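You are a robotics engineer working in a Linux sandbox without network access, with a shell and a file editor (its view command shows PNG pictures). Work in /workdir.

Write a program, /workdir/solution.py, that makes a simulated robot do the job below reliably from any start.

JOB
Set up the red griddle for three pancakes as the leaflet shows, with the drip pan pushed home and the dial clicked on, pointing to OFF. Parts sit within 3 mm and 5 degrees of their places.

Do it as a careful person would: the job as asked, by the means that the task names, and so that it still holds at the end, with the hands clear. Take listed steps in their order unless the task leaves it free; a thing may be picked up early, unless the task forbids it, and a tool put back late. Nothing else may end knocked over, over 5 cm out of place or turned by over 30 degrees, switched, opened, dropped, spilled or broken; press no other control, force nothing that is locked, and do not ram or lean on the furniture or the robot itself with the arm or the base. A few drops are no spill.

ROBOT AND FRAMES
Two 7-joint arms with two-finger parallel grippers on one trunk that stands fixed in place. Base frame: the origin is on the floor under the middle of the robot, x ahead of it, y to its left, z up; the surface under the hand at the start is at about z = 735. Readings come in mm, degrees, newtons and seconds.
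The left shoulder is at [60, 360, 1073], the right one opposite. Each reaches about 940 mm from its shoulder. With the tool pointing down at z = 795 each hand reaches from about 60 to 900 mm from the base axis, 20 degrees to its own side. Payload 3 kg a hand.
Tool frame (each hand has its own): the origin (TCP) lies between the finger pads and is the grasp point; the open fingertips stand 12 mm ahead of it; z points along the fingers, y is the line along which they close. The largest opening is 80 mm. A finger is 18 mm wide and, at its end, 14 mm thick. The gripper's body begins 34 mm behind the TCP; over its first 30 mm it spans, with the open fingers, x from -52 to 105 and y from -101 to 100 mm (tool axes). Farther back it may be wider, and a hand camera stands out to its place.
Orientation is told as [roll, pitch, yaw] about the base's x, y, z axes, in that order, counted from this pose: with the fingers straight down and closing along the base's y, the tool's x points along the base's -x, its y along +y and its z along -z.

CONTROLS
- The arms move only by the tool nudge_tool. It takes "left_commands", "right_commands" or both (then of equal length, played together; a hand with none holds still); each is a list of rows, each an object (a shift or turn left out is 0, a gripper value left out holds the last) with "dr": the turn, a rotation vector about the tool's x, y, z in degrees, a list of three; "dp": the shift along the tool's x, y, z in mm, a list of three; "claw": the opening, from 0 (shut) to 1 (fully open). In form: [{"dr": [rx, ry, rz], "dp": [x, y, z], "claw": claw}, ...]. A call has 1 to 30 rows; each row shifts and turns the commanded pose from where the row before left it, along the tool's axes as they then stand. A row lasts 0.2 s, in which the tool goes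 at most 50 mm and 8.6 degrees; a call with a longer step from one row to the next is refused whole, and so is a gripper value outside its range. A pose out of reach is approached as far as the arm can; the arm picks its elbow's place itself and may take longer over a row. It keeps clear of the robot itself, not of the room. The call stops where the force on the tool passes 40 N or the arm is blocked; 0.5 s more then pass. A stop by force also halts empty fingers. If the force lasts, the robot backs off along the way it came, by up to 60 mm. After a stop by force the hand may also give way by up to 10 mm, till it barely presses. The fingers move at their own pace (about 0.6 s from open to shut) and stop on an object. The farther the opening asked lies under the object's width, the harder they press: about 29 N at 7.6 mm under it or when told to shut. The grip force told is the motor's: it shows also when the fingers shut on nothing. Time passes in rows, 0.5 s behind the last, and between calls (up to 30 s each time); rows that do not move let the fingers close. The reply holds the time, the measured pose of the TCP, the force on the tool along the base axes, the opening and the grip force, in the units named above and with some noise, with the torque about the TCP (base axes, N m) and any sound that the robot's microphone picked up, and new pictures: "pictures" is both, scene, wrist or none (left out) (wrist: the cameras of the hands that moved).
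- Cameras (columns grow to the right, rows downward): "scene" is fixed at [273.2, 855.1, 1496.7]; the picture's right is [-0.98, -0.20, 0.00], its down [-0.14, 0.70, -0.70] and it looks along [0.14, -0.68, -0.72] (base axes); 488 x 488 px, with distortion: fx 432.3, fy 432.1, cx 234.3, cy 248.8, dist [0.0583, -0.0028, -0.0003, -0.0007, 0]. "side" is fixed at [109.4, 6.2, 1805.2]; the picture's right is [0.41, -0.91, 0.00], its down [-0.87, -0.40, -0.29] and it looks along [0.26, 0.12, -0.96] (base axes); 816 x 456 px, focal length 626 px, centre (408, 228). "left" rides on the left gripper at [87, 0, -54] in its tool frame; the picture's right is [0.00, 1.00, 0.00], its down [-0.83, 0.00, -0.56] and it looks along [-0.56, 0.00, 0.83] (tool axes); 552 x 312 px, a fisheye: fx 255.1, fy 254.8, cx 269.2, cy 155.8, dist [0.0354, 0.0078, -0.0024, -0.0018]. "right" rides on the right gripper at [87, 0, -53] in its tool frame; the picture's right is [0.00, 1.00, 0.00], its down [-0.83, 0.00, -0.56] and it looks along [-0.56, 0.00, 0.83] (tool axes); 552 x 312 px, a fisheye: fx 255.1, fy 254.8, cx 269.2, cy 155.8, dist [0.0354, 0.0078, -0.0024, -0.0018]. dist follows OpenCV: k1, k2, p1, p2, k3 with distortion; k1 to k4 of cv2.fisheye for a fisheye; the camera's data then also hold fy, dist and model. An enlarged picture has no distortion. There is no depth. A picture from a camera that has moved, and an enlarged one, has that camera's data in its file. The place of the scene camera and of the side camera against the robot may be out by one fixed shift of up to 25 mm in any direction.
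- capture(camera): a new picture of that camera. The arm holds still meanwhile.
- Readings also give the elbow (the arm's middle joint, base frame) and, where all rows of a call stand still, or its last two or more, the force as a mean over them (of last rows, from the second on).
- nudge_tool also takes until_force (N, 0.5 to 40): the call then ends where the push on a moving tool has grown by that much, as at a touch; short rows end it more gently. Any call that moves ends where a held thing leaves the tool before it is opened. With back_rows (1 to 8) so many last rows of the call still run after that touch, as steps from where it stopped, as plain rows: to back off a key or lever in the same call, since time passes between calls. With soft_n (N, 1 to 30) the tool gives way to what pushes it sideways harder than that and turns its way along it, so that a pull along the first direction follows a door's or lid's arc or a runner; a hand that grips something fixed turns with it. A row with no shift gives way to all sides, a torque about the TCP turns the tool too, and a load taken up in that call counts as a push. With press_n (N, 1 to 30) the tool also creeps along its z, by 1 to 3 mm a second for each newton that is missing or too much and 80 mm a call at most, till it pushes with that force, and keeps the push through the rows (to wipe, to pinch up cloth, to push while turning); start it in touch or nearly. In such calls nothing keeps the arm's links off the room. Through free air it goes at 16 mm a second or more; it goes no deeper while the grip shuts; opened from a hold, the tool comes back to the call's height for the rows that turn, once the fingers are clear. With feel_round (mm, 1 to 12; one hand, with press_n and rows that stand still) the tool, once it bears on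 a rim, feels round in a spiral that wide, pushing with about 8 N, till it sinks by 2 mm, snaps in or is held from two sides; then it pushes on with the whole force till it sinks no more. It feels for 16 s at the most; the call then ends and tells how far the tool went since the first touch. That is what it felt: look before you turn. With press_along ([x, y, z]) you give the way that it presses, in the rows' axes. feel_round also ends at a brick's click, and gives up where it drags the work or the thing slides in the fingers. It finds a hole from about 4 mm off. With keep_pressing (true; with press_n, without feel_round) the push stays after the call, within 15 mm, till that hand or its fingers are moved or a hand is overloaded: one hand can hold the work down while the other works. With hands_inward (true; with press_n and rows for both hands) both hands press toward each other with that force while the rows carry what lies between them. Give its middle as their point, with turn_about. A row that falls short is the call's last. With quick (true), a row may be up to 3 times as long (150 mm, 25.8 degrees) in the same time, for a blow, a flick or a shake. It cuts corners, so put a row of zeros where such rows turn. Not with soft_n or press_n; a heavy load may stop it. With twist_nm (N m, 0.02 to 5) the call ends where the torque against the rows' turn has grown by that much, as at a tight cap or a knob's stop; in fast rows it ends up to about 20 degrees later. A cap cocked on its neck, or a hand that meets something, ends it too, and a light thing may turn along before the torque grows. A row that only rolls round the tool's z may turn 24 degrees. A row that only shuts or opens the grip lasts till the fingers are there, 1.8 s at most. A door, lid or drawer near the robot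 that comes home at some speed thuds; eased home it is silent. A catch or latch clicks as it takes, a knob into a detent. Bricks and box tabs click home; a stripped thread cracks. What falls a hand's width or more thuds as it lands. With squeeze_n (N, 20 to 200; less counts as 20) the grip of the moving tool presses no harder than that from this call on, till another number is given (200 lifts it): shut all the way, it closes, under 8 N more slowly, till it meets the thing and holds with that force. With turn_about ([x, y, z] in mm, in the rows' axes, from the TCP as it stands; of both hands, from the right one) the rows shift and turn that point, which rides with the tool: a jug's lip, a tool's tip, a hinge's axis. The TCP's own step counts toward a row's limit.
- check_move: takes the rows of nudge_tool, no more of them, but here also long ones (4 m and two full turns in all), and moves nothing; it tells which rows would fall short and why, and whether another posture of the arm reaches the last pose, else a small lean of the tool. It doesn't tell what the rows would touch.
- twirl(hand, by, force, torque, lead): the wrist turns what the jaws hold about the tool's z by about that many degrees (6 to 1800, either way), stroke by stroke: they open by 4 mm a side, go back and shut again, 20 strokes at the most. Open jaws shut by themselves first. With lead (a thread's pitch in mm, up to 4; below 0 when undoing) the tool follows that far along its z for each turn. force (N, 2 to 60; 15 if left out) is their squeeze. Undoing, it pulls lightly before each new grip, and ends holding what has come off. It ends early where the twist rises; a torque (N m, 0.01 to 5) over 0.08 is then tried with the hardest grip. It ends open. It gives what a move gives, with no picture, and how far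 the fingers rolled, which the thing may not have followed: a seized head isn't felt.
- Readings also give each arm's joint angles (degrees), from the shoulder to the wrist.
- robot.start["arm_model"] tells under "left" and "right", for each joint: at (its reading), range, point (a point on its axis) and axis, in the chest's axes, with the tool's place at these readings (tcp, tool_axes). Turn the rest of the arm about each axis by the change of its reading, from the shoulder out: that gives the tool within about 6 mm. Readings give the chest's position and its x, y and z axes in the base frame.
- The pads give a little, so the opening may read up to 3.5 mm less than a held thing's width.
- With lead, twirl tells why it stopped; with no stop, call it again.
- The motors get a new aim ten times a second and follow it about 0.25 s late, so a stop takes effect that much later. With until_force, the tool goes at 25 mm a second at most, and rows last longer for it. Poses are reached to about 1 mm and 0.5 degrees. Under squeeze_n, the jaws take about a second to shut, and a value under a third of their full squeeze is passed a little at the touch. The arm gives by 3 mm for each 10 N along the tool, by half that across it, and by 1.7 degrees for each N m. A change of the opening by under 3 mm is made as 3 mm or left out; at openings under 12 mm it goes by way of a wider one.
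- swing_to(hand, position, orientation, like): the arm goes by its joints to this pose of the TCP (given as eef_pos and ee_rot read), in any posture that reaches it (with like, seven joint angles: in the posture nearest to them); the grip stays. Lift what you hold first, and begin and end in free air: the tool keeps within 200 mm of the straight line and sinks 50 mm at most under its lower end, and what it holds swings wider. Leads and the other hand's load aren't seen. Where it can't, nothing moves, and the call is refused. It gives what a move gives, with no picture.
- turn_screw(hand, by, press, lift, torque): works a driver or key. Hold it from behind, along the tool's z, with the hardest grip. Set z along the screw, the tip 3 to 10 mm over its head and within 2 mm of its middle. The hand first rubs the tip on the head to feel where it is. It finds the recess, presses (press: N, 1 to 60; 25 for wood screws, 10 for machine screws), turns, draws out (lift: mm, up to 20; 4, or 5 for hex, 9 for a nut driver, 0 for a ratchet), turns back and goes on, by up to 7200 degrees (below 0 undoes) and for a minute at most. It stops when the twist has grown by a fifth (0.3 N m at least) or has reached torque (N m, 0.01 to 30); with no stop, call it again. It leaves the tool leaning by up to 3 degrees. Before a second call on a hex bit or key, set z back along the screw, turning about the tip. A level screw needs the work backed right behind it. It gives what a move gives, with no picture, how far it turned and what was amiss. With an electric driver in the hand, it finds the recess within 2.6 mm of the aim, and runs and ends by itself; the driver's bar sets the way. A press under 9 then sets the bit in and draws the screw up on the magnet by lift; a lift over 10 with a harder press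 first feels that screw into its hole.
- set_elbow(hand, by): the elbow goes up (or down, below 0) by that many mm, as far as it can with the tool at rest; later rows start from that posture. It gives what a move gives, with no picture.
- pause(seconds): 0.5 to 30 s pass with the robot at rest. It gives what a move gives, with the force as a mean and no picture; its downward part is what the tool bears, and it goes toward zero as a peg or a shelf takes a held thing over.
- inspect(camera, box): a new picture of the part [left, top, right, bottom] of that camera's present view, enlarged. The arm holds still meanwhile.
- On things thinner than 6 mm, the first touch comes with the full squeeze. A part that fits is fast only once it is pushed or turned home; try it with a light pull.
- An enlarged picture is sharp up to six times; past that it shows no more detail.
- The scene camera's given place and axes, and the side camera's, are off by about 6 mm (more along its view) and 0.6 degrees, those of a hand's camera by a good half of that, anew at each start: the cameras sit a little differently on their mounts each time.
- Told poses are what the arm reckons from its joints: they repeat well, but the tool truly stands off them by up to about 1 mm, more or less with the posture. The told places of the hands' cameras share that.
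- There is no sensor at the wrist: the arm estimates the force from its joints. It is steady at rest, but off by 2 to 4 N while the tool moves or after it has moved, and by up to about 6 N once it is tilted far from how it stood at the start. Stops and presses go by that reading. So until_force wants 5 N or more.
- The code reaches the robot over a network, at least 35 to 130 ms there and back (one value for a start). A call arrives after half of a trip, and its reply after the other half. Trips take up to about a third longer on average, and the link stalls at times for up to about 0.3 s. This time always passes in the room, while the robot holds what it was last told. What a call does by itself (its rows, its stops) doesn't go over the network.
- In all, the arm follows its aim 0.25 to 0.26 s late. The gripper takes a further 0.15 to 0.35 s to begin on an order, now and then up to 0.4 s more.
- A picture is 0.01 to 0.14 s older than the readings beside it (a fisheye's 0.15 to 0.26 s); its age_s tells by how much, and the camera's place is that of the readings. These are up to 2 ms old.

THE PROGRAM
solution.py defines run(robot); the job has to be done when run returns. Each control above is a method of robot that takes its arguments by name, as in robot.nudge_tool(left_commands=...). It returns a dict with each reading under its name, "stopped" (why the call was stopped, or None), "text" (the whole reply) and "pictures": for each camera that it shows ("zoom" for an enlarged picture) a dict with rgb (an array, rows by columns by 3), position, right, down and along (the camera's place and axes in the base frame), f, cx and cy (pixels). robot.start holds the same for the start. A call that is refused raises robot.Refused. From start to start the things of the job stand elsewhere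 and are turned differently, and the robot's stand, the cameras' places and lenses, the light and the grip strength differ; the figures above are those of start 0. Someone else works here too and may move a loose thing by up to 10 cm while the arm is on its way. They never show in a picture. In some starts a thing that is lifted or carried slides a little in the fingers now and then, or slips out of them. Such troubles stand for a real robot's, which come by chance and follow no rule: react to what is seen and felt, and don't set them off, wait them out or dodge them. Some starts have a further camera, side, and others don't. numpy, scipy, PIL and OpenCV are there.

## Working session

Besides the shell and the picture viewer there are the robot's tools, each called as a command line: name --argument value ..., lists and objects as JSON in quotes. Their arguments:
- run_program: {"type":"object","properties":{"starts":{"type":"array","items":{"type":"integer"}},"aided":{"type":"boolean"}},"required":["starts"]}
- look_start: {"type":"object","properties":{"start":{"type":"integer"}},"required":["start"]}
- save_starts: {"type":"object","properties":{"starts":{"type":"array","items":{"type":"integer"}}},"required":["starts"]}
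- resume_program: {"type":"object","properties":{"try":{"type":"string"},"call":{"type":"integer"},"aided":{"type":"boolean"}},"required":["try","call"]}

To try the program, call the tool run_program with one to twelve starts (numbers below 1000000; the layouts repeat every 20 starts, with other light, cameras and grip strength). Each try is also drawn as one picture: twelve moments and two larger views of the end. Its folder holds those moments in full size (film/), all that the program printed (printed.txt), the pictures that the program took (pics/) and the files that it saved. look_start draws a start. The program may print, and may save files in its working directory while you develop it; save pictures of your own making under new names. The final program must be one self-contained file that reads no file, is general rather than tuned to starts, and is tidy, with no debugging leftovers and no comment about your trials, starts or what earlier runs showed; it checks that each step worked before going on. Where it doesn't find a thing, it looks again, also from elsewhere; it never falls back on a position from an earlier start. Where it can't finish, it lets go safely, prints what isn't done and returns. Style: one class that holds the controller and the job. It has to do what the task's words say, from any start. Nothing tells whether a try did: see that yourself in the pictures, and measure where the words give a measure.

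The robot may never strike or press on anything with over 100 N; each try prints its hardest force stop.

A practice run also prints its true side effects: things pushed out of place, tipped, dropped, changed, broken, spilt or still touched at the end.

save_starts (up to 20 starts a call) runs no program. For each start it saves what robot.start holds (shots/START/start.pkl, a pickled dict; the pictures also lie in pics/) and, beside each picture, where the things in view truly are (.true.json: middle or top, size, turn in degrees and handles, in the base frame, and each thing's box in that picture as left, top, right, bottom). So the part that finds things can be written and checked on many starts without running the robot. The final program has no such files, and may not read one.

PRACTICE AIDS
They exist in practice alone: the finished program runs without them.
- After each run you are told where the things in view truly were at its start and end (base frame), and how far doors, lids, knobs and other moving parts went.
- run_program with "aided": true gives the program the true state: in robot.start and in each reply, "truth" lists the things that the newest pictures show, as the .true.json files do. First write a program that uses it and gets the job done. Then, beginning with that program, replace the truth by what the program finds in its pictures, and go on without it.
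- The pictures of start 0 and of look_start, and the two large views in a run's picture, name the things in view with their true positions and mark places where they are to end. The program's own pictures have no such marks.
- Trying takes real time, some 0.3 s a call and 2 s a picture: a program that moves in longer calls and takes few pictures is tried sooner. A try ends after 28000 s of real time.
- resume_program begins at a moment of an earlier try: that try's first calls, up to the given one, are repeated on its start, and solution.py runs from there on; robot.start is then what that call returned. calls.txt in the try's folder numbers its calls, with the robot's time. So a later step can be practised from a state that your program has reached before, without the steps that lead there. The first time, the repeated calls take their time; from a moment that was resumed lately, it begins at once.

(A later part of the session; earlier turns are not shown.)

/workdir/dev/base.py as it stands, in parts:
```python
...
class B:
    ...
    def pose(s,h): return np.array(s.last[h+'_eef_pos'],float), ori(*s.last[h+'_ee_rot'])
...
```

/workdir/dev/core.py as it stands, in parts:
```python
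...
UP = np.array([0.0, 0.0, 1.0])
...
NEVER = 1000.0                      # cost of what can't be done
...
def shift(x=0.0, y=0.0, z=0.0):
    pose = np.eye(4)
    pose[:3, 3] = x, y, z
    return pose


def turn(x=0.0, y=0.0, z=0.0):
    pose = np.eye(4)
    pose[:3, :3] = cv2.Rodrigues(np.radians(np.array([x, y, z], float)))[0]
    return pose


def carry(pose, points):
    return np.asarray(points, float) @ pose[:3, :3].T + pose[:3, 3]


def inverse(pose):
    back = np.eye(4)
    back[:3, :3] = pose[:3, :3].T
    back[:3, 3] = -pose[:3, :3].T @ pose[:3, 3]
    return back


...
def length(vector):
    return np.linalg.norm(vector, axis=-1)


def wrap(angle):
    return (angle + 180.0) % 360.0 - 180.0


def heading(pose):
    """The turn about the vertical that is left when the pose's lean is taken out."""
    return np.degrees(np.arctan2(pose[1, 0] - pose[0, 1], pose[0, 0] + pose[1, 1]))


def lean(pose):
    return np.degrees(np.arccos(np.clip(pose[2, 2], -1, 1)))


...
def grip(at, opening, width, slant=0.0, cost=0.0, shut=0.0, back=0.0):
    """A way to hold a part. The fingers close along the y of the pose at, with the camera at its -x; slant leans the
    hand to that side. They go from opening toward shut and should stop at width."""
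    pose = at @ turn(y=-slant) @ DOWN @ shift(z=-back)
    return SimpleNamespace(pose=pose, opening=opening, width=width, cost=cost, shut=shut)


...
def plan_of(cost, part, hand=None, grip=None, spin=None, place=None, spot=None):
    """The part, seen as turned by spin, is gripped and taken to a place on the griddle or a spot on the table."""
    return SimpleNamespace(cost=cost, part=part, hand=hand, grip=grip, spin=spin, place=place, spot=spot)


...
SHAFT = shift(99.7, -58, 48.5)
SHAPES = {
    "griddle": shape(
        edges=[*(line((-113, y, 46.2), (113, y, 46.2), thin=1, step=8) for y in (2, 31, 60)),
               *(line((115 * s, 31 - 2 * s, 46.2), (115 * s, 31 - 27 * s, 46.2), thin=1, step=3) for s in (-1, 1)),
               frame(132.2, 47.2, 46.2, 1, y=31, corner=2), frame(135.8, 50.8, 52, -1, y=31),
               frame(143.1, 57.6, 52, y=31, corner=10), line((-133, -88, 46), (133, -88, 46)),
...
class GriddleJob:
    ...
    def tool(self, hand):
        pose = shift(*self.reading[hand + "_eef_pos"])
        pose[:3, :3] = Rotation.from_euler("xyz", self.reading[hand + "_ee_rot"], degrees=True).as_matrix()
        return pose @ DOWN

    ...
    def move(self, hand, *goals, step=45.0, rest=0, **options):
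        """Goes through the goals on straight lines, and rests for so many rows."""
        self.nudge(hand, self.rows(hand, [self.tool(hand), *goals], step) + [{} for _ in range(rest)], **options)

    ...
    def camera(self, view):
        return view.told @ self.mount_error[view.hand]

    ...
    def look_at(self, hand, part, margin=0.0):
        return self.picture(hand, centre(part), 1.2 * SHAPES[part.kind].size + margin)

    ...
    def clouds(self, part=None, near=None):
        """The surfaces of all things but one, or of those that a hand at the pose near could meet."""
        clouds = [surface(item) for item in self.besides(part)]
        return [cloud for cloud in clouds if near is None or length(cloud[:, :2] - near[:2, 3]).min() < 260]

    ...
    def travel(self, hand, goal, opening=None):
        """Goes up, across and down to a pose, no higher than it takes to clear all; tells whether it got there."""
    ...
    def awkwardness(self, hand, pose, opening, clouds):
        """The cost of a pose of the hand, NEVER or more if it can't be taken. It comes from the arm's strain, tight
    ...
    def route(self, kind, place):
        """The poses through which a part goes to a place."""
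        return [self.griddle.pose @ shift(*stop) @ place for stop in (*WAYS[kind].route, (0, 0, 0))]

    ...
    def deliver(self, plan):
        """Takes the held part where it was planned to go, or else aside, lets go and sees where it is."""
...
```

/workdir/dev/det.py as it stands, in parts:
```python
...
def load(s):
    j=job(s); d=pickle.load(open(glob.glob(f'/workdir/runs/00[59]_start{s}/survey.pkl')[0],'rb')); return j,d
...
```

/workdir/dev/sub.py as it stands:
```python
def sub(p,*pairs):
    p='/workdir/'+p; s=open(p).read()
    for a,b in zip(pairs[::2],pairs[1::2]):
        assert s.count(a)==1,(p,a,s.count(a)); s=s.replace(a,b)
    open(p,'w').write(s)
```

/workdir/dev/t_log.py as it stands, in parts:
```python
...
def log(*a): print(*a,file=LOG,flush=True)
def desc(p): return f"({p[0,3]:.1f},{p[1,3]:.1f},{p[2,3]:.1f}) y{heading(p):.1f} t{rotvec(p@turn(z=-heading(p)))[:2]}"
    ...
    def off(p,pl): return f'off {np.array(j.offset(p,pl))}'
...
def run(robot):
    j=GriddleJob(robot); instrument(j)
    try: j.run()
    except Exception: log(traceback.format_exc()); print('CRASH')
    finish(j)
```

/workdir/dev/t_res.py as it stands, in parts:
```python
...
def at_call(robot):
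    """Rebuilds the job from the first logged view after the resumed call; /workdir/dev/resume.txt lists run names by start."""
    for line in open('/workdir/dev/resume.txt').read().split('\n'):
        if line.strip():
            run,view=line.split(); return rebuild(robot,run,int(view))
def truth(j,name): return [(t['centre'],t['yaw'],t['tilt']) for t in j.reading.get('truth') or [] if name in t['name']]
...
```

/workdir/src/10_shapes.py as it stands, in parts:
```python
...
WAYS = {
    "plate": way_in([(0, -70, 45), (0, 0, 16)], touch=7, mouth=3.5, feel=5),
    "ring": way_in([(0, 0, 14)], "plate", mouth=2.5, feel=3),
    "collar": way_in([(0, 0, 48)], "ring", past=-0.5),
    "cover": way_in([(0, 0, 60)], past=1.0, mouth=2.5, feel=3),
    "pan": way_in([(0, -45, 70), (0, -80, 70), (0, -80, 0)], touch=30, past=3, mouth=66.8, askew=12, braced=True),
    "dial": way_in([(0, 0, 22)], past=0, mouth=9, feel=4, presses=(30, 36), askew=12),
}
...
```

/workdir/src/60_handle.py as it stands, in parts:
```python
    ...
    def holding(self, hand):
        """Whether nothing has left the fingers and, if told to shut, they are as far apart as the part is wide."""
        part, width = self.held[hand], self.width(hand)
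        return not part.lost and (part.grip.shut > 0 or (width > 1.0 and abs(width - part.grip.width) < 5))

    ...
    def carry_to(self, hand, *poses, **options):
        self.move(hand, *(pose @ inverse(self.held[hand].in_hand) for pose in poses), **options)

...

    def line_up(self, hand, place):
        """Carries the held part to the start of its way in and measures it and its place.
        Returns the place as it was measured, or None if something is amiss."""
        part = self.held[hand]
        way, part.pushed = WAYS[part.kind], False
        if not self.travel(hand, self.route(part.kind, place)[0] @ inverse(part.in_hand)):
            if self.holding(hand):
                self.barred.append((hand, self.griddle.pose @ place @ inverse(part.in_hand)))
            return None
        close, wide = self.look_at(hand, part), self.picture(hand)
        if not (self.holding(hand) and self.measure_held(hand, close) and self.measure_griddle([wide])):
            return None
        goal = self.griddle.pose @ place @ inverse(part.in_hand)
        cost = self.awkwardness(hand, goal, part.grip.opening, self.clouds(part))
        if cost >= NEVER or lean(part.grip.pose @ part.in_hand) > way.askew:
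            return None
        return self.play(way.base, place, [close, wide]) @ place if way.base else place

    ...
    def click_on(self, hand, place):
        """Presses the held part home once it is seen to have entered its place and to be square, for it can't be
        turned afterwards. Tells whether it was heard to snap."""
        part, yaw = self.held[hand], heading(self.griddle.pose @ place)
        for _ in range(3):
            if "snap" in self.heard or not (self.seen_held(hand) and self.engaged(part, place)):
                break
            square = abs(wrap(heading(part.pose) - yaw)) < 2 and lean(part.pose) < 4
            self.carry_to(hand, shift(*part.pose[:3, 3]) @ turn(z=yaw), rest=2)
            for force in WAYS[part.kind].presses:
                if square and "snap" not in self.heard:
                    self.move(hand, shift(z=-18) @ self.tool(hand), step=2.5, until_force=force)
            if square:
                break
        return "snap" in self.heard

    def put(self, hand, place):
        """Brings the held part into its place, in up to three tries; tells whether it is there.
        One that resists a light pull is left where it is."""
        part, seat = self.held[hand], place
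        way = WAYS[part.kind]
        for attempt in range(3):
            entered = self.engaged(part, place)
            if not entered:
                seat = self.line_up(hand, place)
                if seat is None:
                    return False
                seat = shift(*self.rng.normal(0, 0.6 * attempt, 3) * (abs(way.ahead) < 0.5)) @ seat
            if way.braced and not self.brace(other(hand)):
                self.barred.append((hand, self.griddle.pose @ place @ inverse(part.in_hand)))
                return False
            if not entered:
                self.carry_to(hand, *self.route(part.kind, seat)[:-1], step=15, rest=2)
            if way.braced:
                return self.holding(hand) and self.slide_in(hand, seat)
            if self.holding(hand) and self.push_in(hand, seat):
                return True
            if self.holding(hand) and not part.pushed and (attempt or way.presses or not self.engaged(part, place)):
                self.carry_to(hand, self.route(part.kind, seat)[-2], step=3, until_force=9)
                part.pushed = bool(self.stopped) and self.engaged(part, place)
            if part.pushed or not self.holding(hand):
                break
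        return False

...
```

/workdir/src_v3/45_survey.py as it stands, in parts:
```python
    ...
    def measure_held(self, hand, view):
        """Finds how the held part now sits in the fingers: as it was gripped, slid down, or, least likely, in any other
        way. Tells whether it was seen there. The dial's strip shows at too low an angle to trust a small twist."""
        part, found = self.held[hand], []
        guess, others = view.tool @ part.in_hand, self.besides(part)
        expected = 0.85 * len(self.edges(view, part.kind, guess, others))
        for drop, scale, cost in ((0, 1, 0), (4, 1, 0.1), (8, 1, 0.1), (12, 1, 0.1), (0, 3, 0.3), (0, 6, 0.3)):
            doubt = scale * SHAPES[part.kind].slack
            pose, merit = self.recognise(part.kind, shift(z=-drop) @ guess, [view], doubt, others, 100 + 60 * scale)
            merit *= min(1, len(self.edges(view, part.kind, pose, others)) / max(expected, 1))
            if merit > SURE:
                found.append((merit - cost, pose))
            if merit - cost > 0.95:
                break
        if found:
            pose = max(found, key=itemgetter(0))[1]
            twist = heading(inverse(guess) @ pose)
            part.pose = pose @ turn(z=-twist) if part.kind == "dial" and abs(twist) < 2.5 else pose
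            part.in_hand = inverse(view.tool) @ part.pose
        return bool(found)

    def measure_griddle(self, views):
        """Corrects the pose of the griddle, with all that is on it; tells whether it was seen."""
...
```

```bash
cd /workdir && ls runs | tail -40 | tr '\n' ' '; echo; for f in runs/02[0-9]_*/log.txt runs/032_*/log.txt; do awk -v f=$f '/^== dial/{d=1} d&&/ held /{printf "%s ", $0; n++} END{print ""}' $f | sed -E 's/ +held v[0-9]+ True//g; s/\[[0-9. ]+\] d//g' | cut -c1-200 | sed "s|^|$(basename $(dirname $f)) |"; done
```

```text
029_start64 029_start65 030_start66 030_start67 030_start68 030_start69 030_start70 030_start71 031_start72 031_start73 031_start74 031_start75 031_start76 031_start77 032_start59 032_start65 032_start72 032_start74 032_start78 032_start79 033_start80 033_start81 033_start82 033_start83 033_start84 033_start85 034_start86 034_start87 034_start88 034_start89 034_start90 034_start91 035_start92 035_start93 035_start94 035_start95 036_start96 036_start97 036_start98 036_start99 
020_start10   (0.0,-0.4,1.1) y-0.8 t[1.1 0.6]  (0.3,-0.6,0.3) y-0.7 t[-1.2 -1.1] 
020_start11   (-0.6,-0.3,1.3) y0.9 t[ 0.2 -1.7]  (1.4,-0.4,1.0) y-0.4 t[1.6 0.5]    ! call 260 t493.5 nudge_tool stopped in row 2 (right hand): it sank and bears again, or is held from two sides; the commanded po
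020_start12   (0.0,-0.5,1.0) y-0.0 t[1.1 0.3]  (-0.2,-0.8,0.3) y0.4 t[ 1.3 -0.4] 
020_start13   (0.3,-0.7,1.2) y0.1 t[0.3 0.3]  (-0.1,-0.9,0.6) y-0.3 t[1.2 0.5] 
020_start14   (-0.8,-0.1,1.1) y-1.4 t[1.1 1.3]  (1.0,-0.7,-0.0) y-1.4 t[1.5 0.6] 
021_start15   (-0.6,-0.8,1.2) y-0.0 t[1.3 0.2]    ! call 249 t439.4 nudge_tool stopped in row 2 (right hand): it sank and bears again, or is held from two sides; the commanded pose is now the measured one  (0.4,-
021_start16   (0.4,-1.0,-1.4) y0.0 t[2.2 0.6]    ! call 276 t490.1 nudge_tool stopped in row 2 (right hand): it sank and bears again, or is held from two sides; the commanded pose is now the measured one  (-0.1,-
021_start17   (-0.5,-0.7,1.0) y-0.0 t[1.1 0.1]  (0.3,-0.6,0.2) y0.0 t[-0.3 -0.2] 
021_start18   (-0.3,-0.1,1.1) y-0.0 t[ 1.2 -0.4]  (0.1,-1.2,0.2) y-0.0 t[ 1.4 -0.3] 
021_start19   (-0.1,-0.1,1.8) y-0.0 t[-0.1  0.3]  (0.2,-0.8,1.0) y0.0 t[1.2 0.4]  (0.4,-1.0,0.5) y-0.0 t[0.3 0.3] 
022_start40   (1.2,-0.7,1.3) y0.0 t[1.  0.3]  (-0.0,-0.9,0.3) y0.0 t[0.4 0.1] 
022_start41   (-0.9,-0.3,0.7) y0.0 t[ 0.2 -0.1]  (-0.4,-0.4,1.4) y-0.0 t[1.1 0.1]  (-0.2,-0.7,0.5) y-0.0 t[ 0.  -0.1] 
022_start42   (-0.4,-0.3,1.0) y-0.0 t[ 0.2 -1.5]  (-0.2,-0.6,1.9) y0.0 t[0.9 0.2]    ! call 306 t550.4 nudge_tool stopped in row 2 (right hand): it sank and bears again, or is held from two sides; the commanded p
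022_start43  [0.88 0.43 0.41 -0.11 0.92 0.91] d (-1.1,-0.9,1.3) y0.0 t[ 0.8 -0.2]  (0.3,-0.8,0.7) y0.0 t[ 0.6 -0.3] 
022_start44   (-0.3,-1.2,0.5) y-0.0 t[ 1.1 -0.1]  (0.2,-0.2,0.2) y-0.0 t[ 0.2 -0.2] 
023_start7 
024_start45   (0.0,-0.1,1.2) y-0.0 t[1.3 0.2]  (0.5,-0.7,0.3) y0.0 t[ 0.3 -0.3] 
024_start46   (1.2,-1.4,-0.3) y-2.7 t[-7.1 -1.8]  (0.1,-0.1,-0.1) y-0.0 t[1.5 0.4] 
024_start47    ! call 240 t452.7 nudge_tool stopped in row 22 (right hand): the held thing left the tool; the commanded pose is now the measured one  (-0.3,-0.4,1.4) y0.0 t[ 1.6 -0.2]  (0.3,-0.6,0.5) y-0.0 t[0.1 
024_start48    ! call 251 t469.9 nudge_tool stopped in row 4 (left hand): the held thing left the tool; the commanded pose is now the measured one  (0.6,-0.5,0.9) y-0.0 t[ 0.3 -0.4]  (-0.0,-0.9,-1.6) y0.0 t[1.3 0
024_start49  [0.89 0.52 0.53 -0.17 0.75 0.73] d (0.9,-0.4,1.1) y0.0 t[ 1.5 -0.1]  (0.2,-0.9,0.3) y-0.0 t[ 1.2 -0. ] 
025_start49 
026_start49 
027_start50   (-0.7,-0.6,1.3) y0.0 t[1.2 0.8]  (0.5,-0.8,0.2) y-0.0 t[ 0.6 -0.2] 
027_start51 
027_start52   (0.5,-0.6,0.9) y-0.0 t[ 1.5 -0.1]  (-0.1,-0.8,0.1) y-0.0 t[ 0.7 -0.1] 
027_start53   (0.3,0.0,1.5) y-0.0 t[-0.5  1.7]  (0.2,-0.7,1.1) y0.0 t[ 1.6 -0. ]  (-0.1,-0.7,0.3) y0.0 t[-1.7 -0.3] 
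027_start54   (0.1,-0.4,1.5) y-0.0 t[1.6 0.5]  (0.3,-0.8,0.2) y-0.0 t[ 0.6 -0.3] 
027_start55  [0.92 0.42 0.44 -0.21 0.98 0.99] d (0.5,0.4,1.1) y0.0 t[ 1.3 -0.5]    ! call 263 t526.5 nudge_tool stopped in row 2 (right hand): it sank and bears again, or is held from two sides; the commanded pos
027_start56 
027_start57   (0.3,1.0,0.7) y-0.0 t[0.2 0.2]  (0.1,-0.6,1.3) y-0.0 t[ 1.2 -0.2]  (-0.4,-0.7,0.1) y-0.0 t[0.5 0.1] 
027_start58   (0.4,-0.8,1.0) y0.0 t[0.9 0.3]    ! call 247 t481.1 nudge_tool stopped in row 2 (right hand): it sank and bears again, or is held from two sides; the commanded pose is now the measured one  (0.2,-0.
027_start59   (0.8,-0.3,1.0) y0.0 t[-0.3  0.7]    ! call 278 t540.5 nudge_tool stopped in row 8 (right hand): the held thing left the tool; the commanded pose is now the measured one  (-0.2,0.1,2.3) y0.0 t[ 1.2 -
028_start54 
029_start60   (-0.2,-0.3,1.3) y-0.0 t[1.2 0.6]  (-0.1,-0.7,0.1) y-0.0 t[ 1.  -0.5] 
029_start61   (-1.0,-0.6,1.5) y0.0 t[ 0.6 -0.4]  (-0.3,-0.7,1.7) y-0.0 t[1.5 0.1]  (-0.2,-0.5,0.3) y-0.0 t[-0.3  0.2] 
029_start62   (-1.0,-0.6,0.7) y-0.0 t[ 0.3 -1.3]  (0.8,-1.1,0.8) y0.0 t[1.2 0.9]  (-0.2,-0.8,0.4) y0.0 t[ 0.4 -0.4] 
029_start63   (0.0,-0.3,1.3) y0.0 t[ 0.8 -0.1]  (0.0,-0.8,0.5) y-0.0 t[ 0.7 -0.2] 
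029_start64   (1.3,-0.9,1.3) y0.0 t[ 1.7 -0.1]  (0.3,-0.3,0.5) y0.0 t[ 0.2 -0.1] 
029_start65  [0.91 0.47 0.47 -0.15 0.96 0.96] d (-1.1,-0.9,1.2) y-0.0 t[ 1.3 -0.2]  (0.2,-1.1,0.2) y0.0 t[ 0.6 -0.3] 
032_start59   (0.3,-0.1,1.2) y-0.0 t[0.1 0.7]  (-0.2,-0.5,0.8) y0.0 t[ 1.9 -0. ]  (-0.1,-0.9,0.5) y-0.0 t[ 0.1 -0.2] 
032_start65   (-0.7,-0.2,1.2) y0.0 t[ 1.7 -0.4]  (0.3,-1.3,0.2) y-0.0 t[ 0.6 -0. ] 
032_start72   (0.3,-1.0,1.4) y0.0 t[1.2 0.2]  (-0.0,-0.8,-0.0) y-0.0 t[ 0.3 -0.2] 
032_start74   (0.7,-1.0,1.1) y-0.0 t[0.9 0.1]  (0.1,-1.0,0.4) y0.0 t[0.  0.1] 
032_start78   (0.7,-0.7,1.0) y-0.0 t[1.1 0.1]  (-0.1,-0.8,0.7) y-0.0 t[ 0.6 -0.2] 
032_start79   (0.9,1.4,1.2) y0.0 t[0.1 1.7]  (0.1,-0.8,1.3) y0.0 t[1.3 0.2]  (-0.1,-0.5,0.1) y-0.0 t[0.4 0.2] 
```

```bash
cd /workdir && cp -r src src_v4 && cd dev && python3 - <<'E'
from sub import sub
sub('src/45_survey.py',
'''        way. Tells whether it was seen there. The dial's strip shows at too low an angle to trust a small twist."""''',
'''        way. Tells whether it was seen there. The dial's strip shows at too low an angle to trust a small twist, or any
        twist if its top is tipped away from the camera."""''',
'''            twist = heading(inverse(guess) @ pose)
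            part.pose = pose @ turn(z=-twist) if part.kind == "dial" and abs(twist) < 2.5 else pose
''',
'''            twist, eye = heading(inverse(guess) @ pose), carry(inverse(pose), self.camera(view)[:3, 3]) - 18 * UP
            unclear = part.kind == "dial" and (abs(twist) < 2.5 or eye[2] < 0.27 * length(eye))
            part.pose = pose @ turn(z=-twist) if unclear else pose
''')
sub('src/10_shapes.py','presses=(30, 36), askew=12)','presses=(30, 36), askew=6)')
sub('src/60_handle.py',
'''    def line_up(self, hand, place):
''','''    def well_held(self, hand, place):
        """Whether the part sits in the fingers straight enough, and so that the hand has room at a place."""
        part = self.held[hand]
        goal = self.griddle.pose @ place @ inverse(part.in_hand)
        return (lean(part.grip.pose @ part.in_hand) < WAYS[part.kind].askew
                and self.awkwardness(hand, goal, part.grip.opening, self.clouds(part)) < NEVER)

    def line_up(self, hand, place):
''',
'''        way, part.pushed = WAYS[part.kind], False
        if not self.travel(''','''        way, part.pushed = WAYS[part.kind], False
        if not self.well_held(hand, place):
            return None
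        if not self.travel(''',
'''        if not (self.holding(hand) and self.measure_held(hand, close) and self.measure_griddle([wide])):
            return None
        goal = self.griddle.pose @ place @ inverse(part.in_hand)
        cost = self.awkwardness(hand, goal, part.grip.opening, self.clouds(part))
        if cost >= NEVER or lean(part.grip.pose @ part.in_hand) > way.askew:
            return None
''','''        seen = self.holding(hand) and self.measure_held(hand, close) and self.measure_griddle([wide])
        if not (seen and self.well_held(hand, place)):
            return None
''',
'''            square = abs(wrap(heading(part.pose) - yaw)) < 2 and lean(part.pose) < 4
''','''            twist = abs(wrap(heading(part.pose) - yaw))
            if twist > 8 or not self.well_held(hand, place):
                break
            square = twist < 2 and lean(part.pose) < 4
''',
'''                self.carry_to(hand, self.route(part.kind, seat)[-2], step=3, until_force=9)
''','''                back = (self.route(part.kind, seat)[-2] - part.pose)[:3, 3]
                self.move(hand, shift(*back) @ self.tool(hand), step=3, until_force=9)
''')
E
cd .. && sed -n '/def well_held/,/def push_in/p;/def click_on/,/def put_aside/p' src/60_handle.py; cat dev/t_x.py; grep -n -A25 '^== dial' runs/032_start79/log.txt
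```

```text
    def well_held(self, hand, place):
        """Whether the part sits in the fingers straight enough, and so that the hand has room at a place."""
        part = self.held[hand]
        goal = self.griddle.pose @ place @ inverse(part.in_hand)
        return (lean(part.grip.pose @ part.in_hand) < WAYS[part.kind].askew
                and self.awkwardness(hand, goal, part.grip.opening, self.clouds(part)) < NEVER)

    def line_up(self, hand, place):
        """Carries the held part to the start of its way in and measures it and its place.
        Returns the place as it was measured, or None if something is amiss."""
        part = self.held[hand]
        way, part.pushed = WAYS[part.kind], False
        if not self.well_held(hand, place):
            return None
        if not self.travel(hand, self.route(part.kind, place)[0] @ inverse(part.in_hand)):
            if self.holding(hand):
                self.barred.append((hand, self.griddle.pose @ place @ inverse(part.in_hand)))
            return None
        close, wide = self.look_at(hand, part), self.picture(hand)
        seen = self.holding(hand) and self.measure_held(hand, close) and self.measure_griddle([wide])
        if not (seen and self.well_held(hand, place)):
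            return None
        return self.play(way.base, place, [close, wide]) @ place if way.base else place

    def push_in(self, hand, place):
    def click_on(self, hand, place):
        """Presses the held part home once it is seen to have entered its place and to be square, for it can't be
        turned afterwards. Tells whether it was heard to snap."""
        part, yaw = self.held[hand], heading(self.griddle.pose @ place)
        for _ in range(3):
            if "snap" in self.heard or not (self.seen_held(hand) and self.engaged(part, place)):
                break
            twist = abs(wrap(heading(part.pose) - yaw))
            if twist > 8 or not self.well_held(hand, place):
                break
            square = twist < 2 and lean(part.pose) < 4
            self.carry_to(hand, shift(*part.pose[:3, 3]) @ turn(z=yaw), rest=2)
            for force in WAYS[part.kind].presses:
                if square and "snap" not in self.heard:
                    self.move(hand, shift(z=-18) @ self.tool(hand), step=2.5, until_force=force)
            if square:
                break
        return "snap" in self.heard

    def put(self, hand, place):
        """Brings the held part into its place, in up to three tries; tells whether it is there.
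        One that resists a light pull is left where it is."""
        part, seat = self.held[hand], place
        way = WAYS[part.kind]
        for attempt in range(3):
            entered = self.engaged(part, place)
            if not entered:
                seat = self.line_up(hand, place)
                if seat is None:
                    return False
                seat = shift(*self.rng.normal(0, 0.6 * attempt, 3) * (abs(way.ahead) < 0.5)) @ seat
            if way.braced and not self.brace(other(hand)):
                self.barred.append((hand, self.griddle.pose @ place @ inverse(part.in_hand)))
                return False
            if not entered:
                self.carry_to(hand, *self.route(part.kind, seat)[:-1], step=15, rest=2)
            if way.braced:
                return self.holding(hand) and self.slide_in(hand, seat)
            if self.holding(hand) and self.push_in(hand, seat):
                return True
            if self.holding(hand) and not part.pushed and (attempt or way.presses or not self.engaged(part, place)):
                back = (self.route(part.kind, seat)[-2] - part.pose)[:3, 3]
                self.move(hand, shift(*back) @ self.tool(hand), step=3, until_force=9)
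                part.pushed = bool(self.stopped) and self.engaged(part, place)
            if part.pushed or not self.holding(hand):
                break
        return False

    def put_aside(self, hand, origin, spot=None):
def experiment(robot):
    j=at_call(robot); h='right'; G=shift(506.6,173.0,735.1)@turn(z=-86.8)
    def st(): r=j.reading; return f"L{carry(inverse(G)@j.tool('left'),(0,0,12))} w{j.width('left')} F{np.array(r['left_contact_force'])} R{carry(inverse(G)@j.tool(h),(0,0,0))} F{np.array(r['right_contact_force'])} {str(j.stopped)[:60]}"
    log(st()); j.move(h,shift(*j.griddle.pose[:3,1]*0.1)@j.tool(h),rest=2); log(st(),truth(j,'drip'))
    a=j.griddle.pose[:3,1]@j.tool(h)[:3,:3]
    for k in range(9):
        j.nudge(h,[{'dp':(a*2.5).tolist()} for _ in range(2)],until_force=30); log(st())
        if j.stopped: break
    j.picture(h); log(truth(j,'drip'),truth(j,'red griddle')); j.picture('left')
143:== dial 100 call 233 t403.2
144-  plan call 233 18s right cost 6.0 at (205.3,-14.0,7.0) y-37.9 t[-0. -0.] grip 25 yaw 52 lean 10 spot (350.0,-20.0,0.0) y-45.0 t[0. 0.]
145-   confirm v89 True [1.38 1.35 1.35] d (-0.9,0.1,-0.0) y0.3 t[-0. -0.] z7.2 lean 0.1 
146-   confirm v90 True [1.24 1.29 1.26] d (0.4,0.1,0.7) y-0.0 t[0.  0.1] z7.9 lean 0.0 
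147-  seize -> True w28.9 F[-1.7  0.2  1.4] J[32, 36, 7, 125, -9, 10, -6]
148-  >> put_aside call 240
149-   held v91 True [1.07] d (0.9,1.4,1.2) y0.0 t[0.1 1.7]
150-   ! call 244 t437.3 nudge_tool TOUCH 
151-   confirm v92 True [1.29 1.29 1.29] d (-0.5,-1.6,-0.7) y-0.5 t[-0.  -0.4] z8.6 lean 0.1 
152-  plan call 247 1s right cost 2.1 at (348.6,-20.0,8.5) y-45.5 t[-0. -0.] grip 13 yaw -46 lean 10 spot False
153-   confirm v93 True [1.36 1.39 1.36] d (0.8,-0.3,-0.5) y0.6 t[-0.  0.] z8.1 lean 0.0 
154-   confirm v94 True [1.25 1.27 1.27] d (0.0,-0.2,0.0) y-0.3 t[0. 0.] z8.1 lean 0.0 
155-  seize -> True w28.5 F[-1.9 -0.2  1.7] J[23, 28, 3, 136, -40, 17, 109]
156-   held v95 True [1.05] d (0.1,-0.8,1.3) y0.0 t[1.3 0.2]
157-   base v96 True [1.00] d (0.6,-1.0,0.5) y-0.2 t[0. 0.] z0.7
158-   ! call 259 t461.3 nudge_tool TOUCH 
159-   held v97 True [1.26] d (-0.1,-0.5,0.1) y-0.0 t[0.4 0.2]
160-   ! call 262 t464.6 nudge_tool TOUCH ['heard: snap']
161-  push -> True off [0.9 0.7 0.3] w28.5 F[-1.9  0.   0.6] J[30, 38, 21, 112, -36, 32, 78] yaw -0 strain 0.00
162-   confirm v98 True [1.40 1.40 1.40] d (0.2,1.1,-0.5) y-0.1 t[ 0.2 -0.1] z49.3 lean 0.0 
163-  check -> True off [0.3 0.2 0.2]
164-  >> review call 265
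165-   base v99 True [1.07] d (-0.9,1.7,-0.4) y0.0 t[0. 0.] z0.3
166-   confirm v99 True [1.15 1.14 1.14] d (-0.5,-0.2,-0.8) y-0.0 t[-0.8  0.1] z50.7 lean 0.8 cover
167-   confirm v99 True [1.26 1.27 1.26] d (-0.3,0.9,-0.2) y-0.0 t[-0. -0.] z51.2 lean 0.0 cover
168-   confirm v99 True [1.21 1.22 1.23] d (-0.4,0.1,-0.4) y-0.0 t[0. 0.] z51.1 lean 0.1 cover
```

```bash
cd /workdir/dev && python3 - <<'E'
from sub import sub
sub('src/60_handle.py',
'''        if not self.well_held(hand, place):
            return None
        if not self.travel(''','''        if not self.travel(''',
'''            if part.pushed or not self.holding(hand):
                break
''','''            if part.pushed or not (self.holding(hand) and self.well_held(hand, place)):
                break
''')
E
cd .. && python3 - <<'E'
import pickle
V=pickle.load(open('runs/032_start79/views.pkl','rb'))
for i in range(93,99): print(i,V[i].call,V[i].held,V[i].hand)
E
sed -n 250,263p runs/032_start79/calls.txt | cut -c1-150; cat dev/build.py; ls runs/035_start93 | head; sed -n 252,275p runs/035_start93/calls.txt | cut -c1-170
```

```text
93 250 None right
94 252 None right
95 256 dial right
96 257 dial right
97 260 dial right
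98 265 None right
250 446.6 s inspect
251 449.1 s nudge_tool
252 449.1 s inspect
253 451.4 s nudge_tool
254 452.9 s nudge_tool
255 457.1 s nudge_tool
256 457.1 s inspect
257 457.2 s inspect
258 458.6 s nudge_tool
259 461.3 s nudge_tool
260 461.4 s inspect
261 462.7 s nudge_tool
262 464.6 s nudge_tool
263 466.2 s nudge_tool
import glob,sys
s=''.join(open(f).read() for f in sorted(glob.glob('/workdir/src/*.py')))
open('/workdir/dev/core.py','w').write(s)
for t in sys.argv[1:]: s+='\n\n'+open(t).read()
open('/workdir/solution.py','w').write(s)
calls.txt
film
film.png
pics
printed.txt
solution.py
252 443.0 s inspect
253 445.6 s nudge_tool
254 445.7 s inspect
255 447.8 s nudge_tool
256 449.4 s nudge_tool
257 453.4 s nudge_tool
258 453.5 s inspect
259 453.5 s inspect
260 454.9 s nudge_tool
261 457.2 s nudge_tool
262 457.2 s inspect
263 459.2 s nudge_tool
264 459.2 s inspect
265 461.1 s nudge_tool
266 461.1 s inspect
267 462.8 s nudge_tool
268 464.6 s nudge_tool
269 465.9 s nudge_tool
270 466.0 s inspect
271 466.0 s inspect
272 467.7 s nudge_tool
273 469.9 s nudge_tool
274 470.0 s inspect
275 473.1 s nudge_tool
```

```bash
cd /workdir && echo "032_start79 96" > dev/resume.txt && cat > dev/t_x.py <<'E'
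def experiment(robot):
    j=at_call(robot); h='right'; j.working=h
    part=[t for t in j.things if t.kind=='dial'][0]
    part.grip=SHAPES['dial'].grips[13]; part.in_hand=inverse(j.tool(h))@part.pose; j.held[h]=part
    log('lean in hand',lean(part.grip.pose@part.in_hand))
    top=j.tool(h); off=shift(*j.griddle.pose[:3,1]*10)
    j.move(h,off@top,step=5)
    j.move(h,shift(z=-13.8)@off@top,step=1.5,until_force=38); log(j.stopped,j.reading['right_contact_force'])
    j.move(h,off@top,top,step=5,rest=2); j.look_at(h,part); log(truth(j,'dial'),desc(part.pose))
    real=j.line_up
    def once(hand,place): j.line_up=real; return place
    j.line_up=once
    j.deliver(plan_of(0,part,h,part.grip,np.eye(4),SHAFT))
    j.survey=lambda: None
    j.run(); log('end',truth(j,'dial'),truth(j,'cover'))
E
python3 dev/build.py dev/t_log.py dev/t_res.py dev/t_x.py
```

```text
(no output)
```

resume_program --try "032_start79" --call 257 --aided true

```text
start 79: the program ran to its end; ended at 488 s after 19 calls; force stops 0; side effects: none; picture: runs/037_start79/film.png
truly, at the start (base frame, mm): red griddle middle [513.0, 222.0, 765.0], turned -91.0 degrees; griddle plate middle [413.0, 664.0, 758.0], turned 25.0 degrees; pancake ring middle [330.0, 483.0, 763.0], turned 54.0 degrees; paper collar middle [335.0, -76.0, 769.0], turned -91.0 degrees; steam cover middle [329.0, -176.0, 788.0], turned -91.0 degrees; pancake ring middle [426.0, 470.0, 763.0], turned -163.0 degrees; paper collar middle [418.0, -37.0, 769.0], turned -142.0 degrees; steam cover middle [461.0, -151.0, 788.0], turned 34.0 degrees; pancake ring middle [546.0, 461.0, 763.0], turned 53.0 degrees; paper collar middle [590.0, -76.0, 769.0], turned 169.0 degrees; steam cover middle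 [597.0, -220.0, 785.0], turned 0.0 degrees; drip pan middle [327.0, 78.0, 751.0], turned 25.0 degrees; heat dial middle [497.0, 17.0, 752.0], turned -128.0 degrees; beater whisk middle [685.0, -311.0, 819.0], turned -90.0 degrees; whisk rack middle [685.0, -345.0, 800.0], turned -90.0 degrees; beater whisk middle [685.0, -379.0, 819.0], turned -90.0 degrees
truly, at the end (base frame, mm): red griddle middle [513.0, 222.0, 765.0], turned -91.0 degrees; griddle plate middle [544.0, 222.0, 796.0], turned -91.0 degrees; pancake ring middle [541.0, 308.0, 806.0], turned 84.0 degrees; paper collar middle [537.0, 135.0, 812.0], turned -136.0 degrees; steam cover middle [540.0, 222.0, 831.0], turned -92.0 degrees; pancake ring middle [538.0, 222.0, 806.0], turned -119.0 degrees; paper collar middle [539.0, 222.0, 812.0], turned 172.0 degrees; steam cover middle [540.0, 308.0, 831.0], turned 33.0 degrees; pancake ring middle [537.0, 136.0, 806.0], turned 52.0 degrees; paper collar middle [541.0, 308.0, 812.0], turned 169.0 degrees; steam cover middle [539.0, 136.0, 831.0], turned 44.0 degrees; drip pan middle [448.0, 293.0, 756.0], turned -91.0 degrees; heat dial middle [454.0, 123.0, 792.0], turned -90.0 degrees; thumb nut middle [553.0, -722.0, 743.0], turned -90.0 degrees; brass pinion middle [553.0, -661.0, 743.0], turned -90.0 degrees; thumb nut middle [553.0, -784.0, 743.0], turned -90.0 degrees
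The griddle is set up.
```

```bash
cd /workdir && cat runs/037_start79/log.txt | cut -c1-260; ls runs/037_start79/pics
```

```text
lean in hand 0.30670784320876354
None [0.3, 0.4, 6.2]
[([454.0, 123.0, 814.0], -91.0, 1)] (454.2,122.5,804.5) y-90.7 t[0.1 0.1]
   held v1 True [1.25] d (0.1,-1.1,1.5) y0.0 t[0.1 0.1]
   ! call 9 t470.4 nudge_tool TOUCH ['heard: snap']
  push -> True off [1.5 0.9 0.2] w28.5 F[-1.9 -0.1  2.1] J[32, 37, 19, 112, -38, 31, 80] yaw 0 strain 0.00
   confirm v2 True [1.42 1.40 1.40] d (-0.3,0.2,-0.4) y0.1 t[-0.3  0.3] z49.1 lean 0.6 
  check -> True off [1.2 0.5 0.6]
== dial 100 call 12 t473.6
  >> review call 12
   base v3 True [1.08] d (-0.2,0.5,0.1) y-0.2 t[0. 0.] z0.3
   confirm v3 True [1.18 1.17 1.17] d (-0.6,-0.3,-0.5) y0.0 t[-0.7  0.1] z50.9 lean 0.7 cover
   confirm v3 True [1.26 1.26 1.26] d (-0.2,0.6,-0.0) y0.0 t[-0.2 -0.1] z51.5 lean 0.2 cover
   confirm v3 True [1.23 1.23 1.23] d (-0.3,0.1,-0.2) y0.0 t[0.3 0.1] z51.2 lean 0.3 cover
   confirm v3 True [1.01] d (-0.0,-0.3,0.4) y-0.1 t[1.1 0. ] z9.5 lean 1.1 pan
   confirm v3 True [1.13 1.13 1.13] d (0.1,0.1,-0.2) y0.5 t[ 0.  -0.1] z48.5 lean 0.1 dial
  review left []
end [([454.0, 123.0, 792.0], -90.0, 0)] [([540.0, 222.0, 831.0], -92.0, 0), ([540.0, 308.0, 831.0], 33.0, 0), ([539.0, 136.0, 831.0], 44.0, 0)]
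295_zoom.json
295_zoom.png
299_zoom.json
299_zoom.png
302_zoom.json
302_zoom.png
308_zoom.json
308_zoom.png
310_zoom.json
310_zoom.png
312_zoom.json
312_zoom.png
314_zoom.json
314_zoom.png
```

```bash
cd /workdir && sed -i 's/\*10)$/*12)/; s/shift(z=-13.8)@off@top,step=1.5,until_force=38/shift(z=-21)@off@top,step=1.5,until_force=38/' dev/t_x.py && cat dev/t_x.py | sed -n 6,9p && python3 dev/build.py dev/t_log.py dev/t_res.py dev/t_x.py
```

```text
    top=j.tool(h); off=shift(*j.griddle.pose[:3,1]*12)
    j.move(h,off@top,step=5)
    j.move(h,shift(z=-21)@off@top,step=1.5,until_force=38); log(j.stopped,j.reading['right_contact_force'])
    j.move(h,off@top,top,step=5,rest=2); j.look_at(h,part); log(truth(j,'dial'),desc(part.pose))
```

resume_program --try "032_start79" --call 257 --aided true

```text
start 79: the program ran to its end; ended at 540 s after 47 calls; force stops 0; side effects: none; picture: runs/038_start79/film.png
truly, at the start (base frame, mm): red griddle middle [513.0, 222.0, 765.0], turned -91.0 degrees; griddle plate middle [413.0, 664.0, 758.0], turned 25.0 degrees; pancake ring middle [330.0, 483.0, 763.0], turned 54.0 degrees; paper collar middle [335.0, -76.0, 769.0], turned -91.0 degrees; steam cover middle [329.0, -176.0, 788.0], turned -91.0 degrees; pancake ring middle [426.0, 470.0, 763.0], turned -163.0 degrees; paper collar middle [418.0, -37.0, 769.0], turned -142.0 degrees; steam cover middle [461.0, -151.0, 788.0], turned 34.0 degrees; pancake ring middle [546.0, 461.0, 763.0], turned 53.0 degrees; paper collar middle [590.0, -76.0, 769.0], turned 169.0 degrees; steam cover middle [597.0, -220.0, 785.0], turned 0.0 degrees; drip pan middle [327.0, 78.0, 751.0], turned 25.0 degrees; heat dial middle [497.0, 17.0, 752.0],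 turned -128.0 degrees; beater whisk middle [685.0, -311.0, 819.0], turned -90.0 degrees; whisk rack middle [685.0, -345.0, 800.0], turned -90.0 degrees; beater whisk middle [685.0, -379.0, 819.0], turned -90.0 degrees
truly, at the end (base frame, mm): red griddle middle [513.0, 222.0, 765.0], turned -91.0 degrees; griddle plate middle [544.0, 222.0, 796.0], turned -91.0 degrees; pancake ring middle [541.0, 308.0, 806.0], turned 84.0 degrees; paper collar middle [537.0, 135.0, 812.0], turned -136.0 degrees; steam cover middle [540.0, 222.0, 831.0], turned -92.0 degrees; pancake ring middle [538.0, 222.0, 806.0], turned -119.0 degrees; paper collar middle [539.0, 222.0, 812.0], turned 172.0 degrees; steam cover middle [540.0, 308.0, 831.0], turned 33.0 degrees; pancake ring middle [537.0, 136.0, 806.0], turned 52.0 degrees; paper collar middle [541.0, 308.0, 812.0], turned 169.0 degrees; steam cover middle [539.0, 136.0, 831.0], turned 44.0 degrees; drip pan middle [448.0, 293.0, 756.0], turned -91.0 degrees; heat dial middle [454.0, 123.0, 792.0], turned -91.0 degrees; thumb nut middle [553.0, -722.0, 743.0], turned -90.0 degrees; brass pinion middle [553.0, -661.0, 743.0], turned -90.0 degrees; thumb nut middle [553.0, -784.0, 743.0], turned -90.0 degrees
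The griddle is set up.
```

```bash
cd /workdir && cat runs/038_start79/log.txt | cut -c1-220
```

```text
lean in hand 0.30670784320876354
None [0.4, -1.3, 9.0]
[([456.0, 123.0, 811.0], -91.0, 31)] (454.0,122.3,802.7) y-90.7 t[0.1 0.1]
   ! call 6 t467.7 nudge_tool TOUCH 
   held v1 True [0.68 -0.15 -0.18 -0.28 1.01 0.98] d (-0.7,-0.2,0.9) y0.0 t[-16.8  -0.7]
  push -> False off [ 0.8  8.3 16.9] w28.1 F[-0.6  1.   1.8] J[31, 36, 20, 113, -38, 31, 79] yaw 0 strain 0.00
  >> put_aside call 8
   held v2 True [1.08] d (0.8,0.1,-0.6) y0.0 t[-0.   0.1]
   ! call 12 t476.1 nudge_tool TOUCH 
   confirm v3 True [1.24 1.25 1.25] d (0.7,-0.3,-0.5) y-0.8 t[-0.1 -0.3] z9.3 lean 0.0 
  >> review call 15
   base v4 True [1.07] d (-0.4,0.7,0.1) y-0.2 t[0. 0.] z0.2
   confirm v4 True [1.13 1.15 1.12] d (-0.4,0.8,-0.8) y-0.0 t[-0. -0.] z50.6 lean 0.0 cover
   confirm v4 True [1.15 1.20 1.21] d (-0.4,0.8,-0.0) y-0.0 t[ 0. -0.] z51.4 lean 0.0 cover
   confirm v4 True [1.12 1.19 1.20] d (-0.8,-0.1,-0.5) y-0.0 t[-0.1  0.1] z51.0 lean 0.1 cover
   confirm v4 True [1.08] d (-0.1,-0.4,0.5) y-0.2 t[1.1 0. ] z9.5 lean 1.1 pan
  review left ['dial']
  check -> False off [175.  -39.5   0.7]
== dial 100 call 21 t488.3
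  plan call 21 1s left cost 1.9 at (270.8,-21.0,9.0) y-0.7 t[-0. -0.] grip 13 yaw -1 lean 10 spot False
   confirm v7 True [1.17 1.15 1.15] d (-1.4,-0.3,-0.2) y-0.1 t[ 0. -0.] z9.1 lean 0.0 
   confirm v8 True [1.17 1.17 1.17] d (0.1,-0.3,-0.3) y0.2 t[0. 0.] z8.8 lean 0.0 
  seize -> True w28.1 F[ 0.1 -2.3  0.7] J[27, 38, 15, 118, -43, 22, 77]
   held v9 True [0.93 0.91 0.51 -0.13 0.99 0.96] d (0.6,-0.6,0.8) y-0.0 t[ 0.9 -0.1]
   base v10 True [0.98] d (-0.1,-2.2,-0.1) y-0.1 t[0. 0.] z0.1
   ! call 34 t514.0 nudge_tool TOUCH 
   held v11 True [1.14] d (0.0,-0.9,0.3) y0.0 t[-1.7 -0.3]
   ! call 37 t517.3 nudge_tool TOUCH ['heard: snap']
  push -> True off [1.5 1.3 0.2] w27.7 F[ 0.9 -0.7  3.8] J[15, 19, 10, 146, -50, 10, 73] yaw -0 strain 0.00
   confirm v12 True [1.31 1.32 1.32] d (-0.1,1.1,-0.6) y-0.0 t[0.  0.2] z49.4 lean 0.0 
  check -> True off [0.5 0.8 0.1]
  >> review call 40
   base v13 True [1.08] d (-0.1,1.0,0.0) y0.0 t[0. 0.] z0.2
   confirm v13 True [1.25 1.23 1.23] d (-0.6,0.7,-0.0) y0.0 t[-0.   0.1] z51.3 lean 0.1 cover
   confirm v13 True [1.24 1.28 1.28] d (-0.8,1.0,-0.0) y-0.0 t[-0.1  0.1] z51.3 lean 0.1 cover
   confirm v13 True [1.19 1.17 1.19] d (-0.4,-0.3,0.0) y-0.0 t[-0.  -0.1] z51.4 lean 0.1 cover
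   confirm v13 True [0.83] d (0.1,-1.5,0.4) y-0.0 t[1.2 0. ] z9.4 lean 1.2 pan
   confirm v13 True [1.16 1.17 1.16] d (0.2,-0.0,0.1) y-0.3 t[-0. -0.] z48.7 lean 0.0 dial
  review left []
end [([454.0, 123.0, 792.0], -91.0, 0)] [([540.0, 222.0, 831.0], -92.0, 0), ([540.0, 308.0, 831.0], 33.0, 0), ([539.0, 136.0, 831.0], 44.0, 0)]
```

```bash
cd /workdir && sed -i 's/shift(z=-21)@off@top/shift(z=-16.3)@off@top/' dev/t_x.py && python3 dev/build.py dev/t_log.py dev/t_res.py dev/t_x.py
```

```text
(no output)
```

resume_program --try "032_start79" --call 257 --aided true

```text
start 79: the program ran to its end; ended at 530 s after 46 calls; force stops 0; side effects: none; picture: runs/039_start79/film.png
truly, at the start (base frame, mm): red griddle middle [513.0, 222.0, 765.0], turned -91.0 degrees; griddle plate middle [413.0, 664.0, 758.0], turned 25.0 degrees; pancake ring middle [330.0, 483.0, 763.0], turned 54.0 degrees; paper collar middle [335.0, -76.0, 769.0], turned -91.0 degrees; steam cover middle [329.0, -176.0, 788.0], turned -91.0 degrees; pancake ring middle [426.0, 470.0, 763.0], turned -163.0 degrees; paper collar middle [418.0, -37.0, 769.0], turned -142.0 degrees; steam cover middle [461.0, -151.0, 788.0], turned 34.0 degrees; pancake ring middle [546.0, 461.0, 763.0], turned 53.0 degrees; paper collar middle [590.0, -76.0, 769.0], turned 169.0 degrees; steam cover middle [597.0, -220.0, 785.0], turned 0.0 degrees; drip pan middle [327.0, 78.0, 751.0], turned 25.0 degrees; heat dial middle [497.0, 17.0, 752.0], turned -128.0 degrees; beater whisk middle [685.0, -311.0, 819.0], turned -90.0 degrees; whisk rack middle [685.0, -345.0, 800.0], turned -90.0 degrees; beater whisk middle [685.0, -379.0, 819.0], turned -90.0 degrees
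truly, at the end (base frame, mm): red griddle middle [513.0, 222.0, 765.0], turned -91.0 degrees; griddle plate middle [544.0, 222.0, 796.0], turned -91.0 degrees; pancake ring middle [541.0, 308.0, 806.0], turned 84.0 degrees; paper collar middle [537.0, 135.0, 812.0], turned -136.0 degrees; steam cover middle [540.0, 222.0, 831.0], turned -92.0 degrees; pancake ring middle [538.0, 222.0, 806.0], turned -119.0 degrees; paper collar middle [539.0, 222.0, 812.0], turned 172.0 degrees; steam cover middle [540.0, 308.0, 831.0], turned 33.0 degrees; pancake ring middle [537.0, 136.0, 806.0], turned 52.0 degrees; paper collar middle [541.0, 308.0, 812.0], turned 169.0 degrees; steam cover middle [539.0, 136.0, 831.0], turned 44.0 degrees; drip pan middle [448.0, 293.0, 756.0], turned -91.0 degrees; heat dial middle [454.0, 123.0, 792.0], turned -91.0 degrees; thumb nut middle [553.0, -722.0, 743.0], turned -90.0 degrees; brass pinion middle [553.0, -661.0, 743.0], turned -90.0 degrees; thumb nut middle [553.0, -784.0, 743.0], turned -90.0 degrees
The griddle is set up.
```

```bash
cd /workdir && grep -v 'cover$' runs/039_start79/log.txt | cut -c1-220
```

```text
lean in hand 0.30670784320876354
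None [0.5, -0.3, 6.2]
[([454.0, 123.0, 813.0], -91.0, 14)] (453.5,122.2,804.0) y-90.7 t[0.1 0.1]
   ! call 6 t467.1 nudge_tool TOUCH 
   held v1 True [0.57 0.06 -0.03 -0.45 1.12 0.12] d (0.2,-2.0,1.5) y-0.0 t[-12.    0.2]
  push -> False off [ 2.2  7.1 12.1] w28.5 F[-2.3 -0.3  2. ] J[31, 36, 20, 113, -38, 31, 79] yaw 0 strain 0.00
  >> put_aside call 8
   held v2 True [1.21] d (-0.1,0.0,-0.2) y0.0 t[ 0.2 -0.1]
   ! call 12 t475.7 nudge_tool TOUCH 
   confirm v3 True [1.25 1.25 1.25] d (0.0,0.6,-0.1) y0.1 t[-0.2  0. ] z9.4 lean 0.0 
  >> review call 15
   base v4 True [1.07] d (-0.4,0.7,0.1) y-0.2 t[0. 0.] z0.2
   confirm v4 True [1.08] d (-0.1,-0.7,0.4) y-0.2 t[ 1.1 -0. ] z9.4 lean 1.1 pan
  review left ['dial']
  check -> False off [253.5 -39.3   0.3]
== dial 100 call 21 t488.2
  plan call 21 1s right cost 1.9 at (350.2,-19.6,9.2) y0.3 t[-0.  0.] grip 13 yaw -0 lean 10 spot False
   confirm v7 True [1.36 1.36 1.36] d (0.0,0.8,0.1) y-0.1 t[ 0. -0.] z9.5 lean 0.0 
   confirm v8 True [1.29 1.29 1.29] d (0.2,0.3,-1.0) y0.3 t[ 0. -0.] z8.5 lean 0.0 
  seize -> True w28.5 F[-1.  -0.4  2.1] J[3, 30, 18, 135, -64, 13, 80]
   held v9 True [1.06] d (0.8,-1.0,0.4) y-0.0 t[1.1 0.4]
   base v10 True [1.00] d (0.5,-1.6,-0.1) y-0.0 t[0. 0.] z0.2
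   ! call 33 t509.2 nudge_tool TOUCH 
   held v11 True [1.21] d (-0.1,-0.6,0.4) y-0.0 t[-0.4 -0.3]
   ! call 36 t512.5 nudge_tool TOUCH ['heard: snap']
  push -> True off [0.9 0.9 0.2] w28.5 F[-4.  -2.7  2.9] J[22, 40, 30, 111, -47, 36, 85] yaw -1 strain 0.00
   confirm v12 True [1.40 1.40 1.40] d (-0.1,0.7,-0.2) y-0.4 t[-0.3  0.5] z49.4 lean 0.4 
  check -> True off [0.2 0.7 0.6]
  >> review call 39
   base v13 True [1.04] d (-0.4,1.7,0.1) y-0.0 t[0. 0.] z0.3
   confirm v13 True [1.07] d (-0.0,-0.5,0.4) y-0.1 t[ 1.1 -0. ] z9.5 lean 1.1 pan
   confirm v13 True [1.11 1.14 1.15] d (0.3,-0.1,-0.1) y-0.4 t[0. 0.] z48.7 lean 0.0 dial
  review left []
end [([454.0, 123.0, 792.0], -91.0, 0)] [([540.0, 222.0, 831.0], -92.0, 0), ([540.0, 308.0, 831.0], 33.0, 0), ([539.0, 136.0, 831.0], 44.0, 0)]
```

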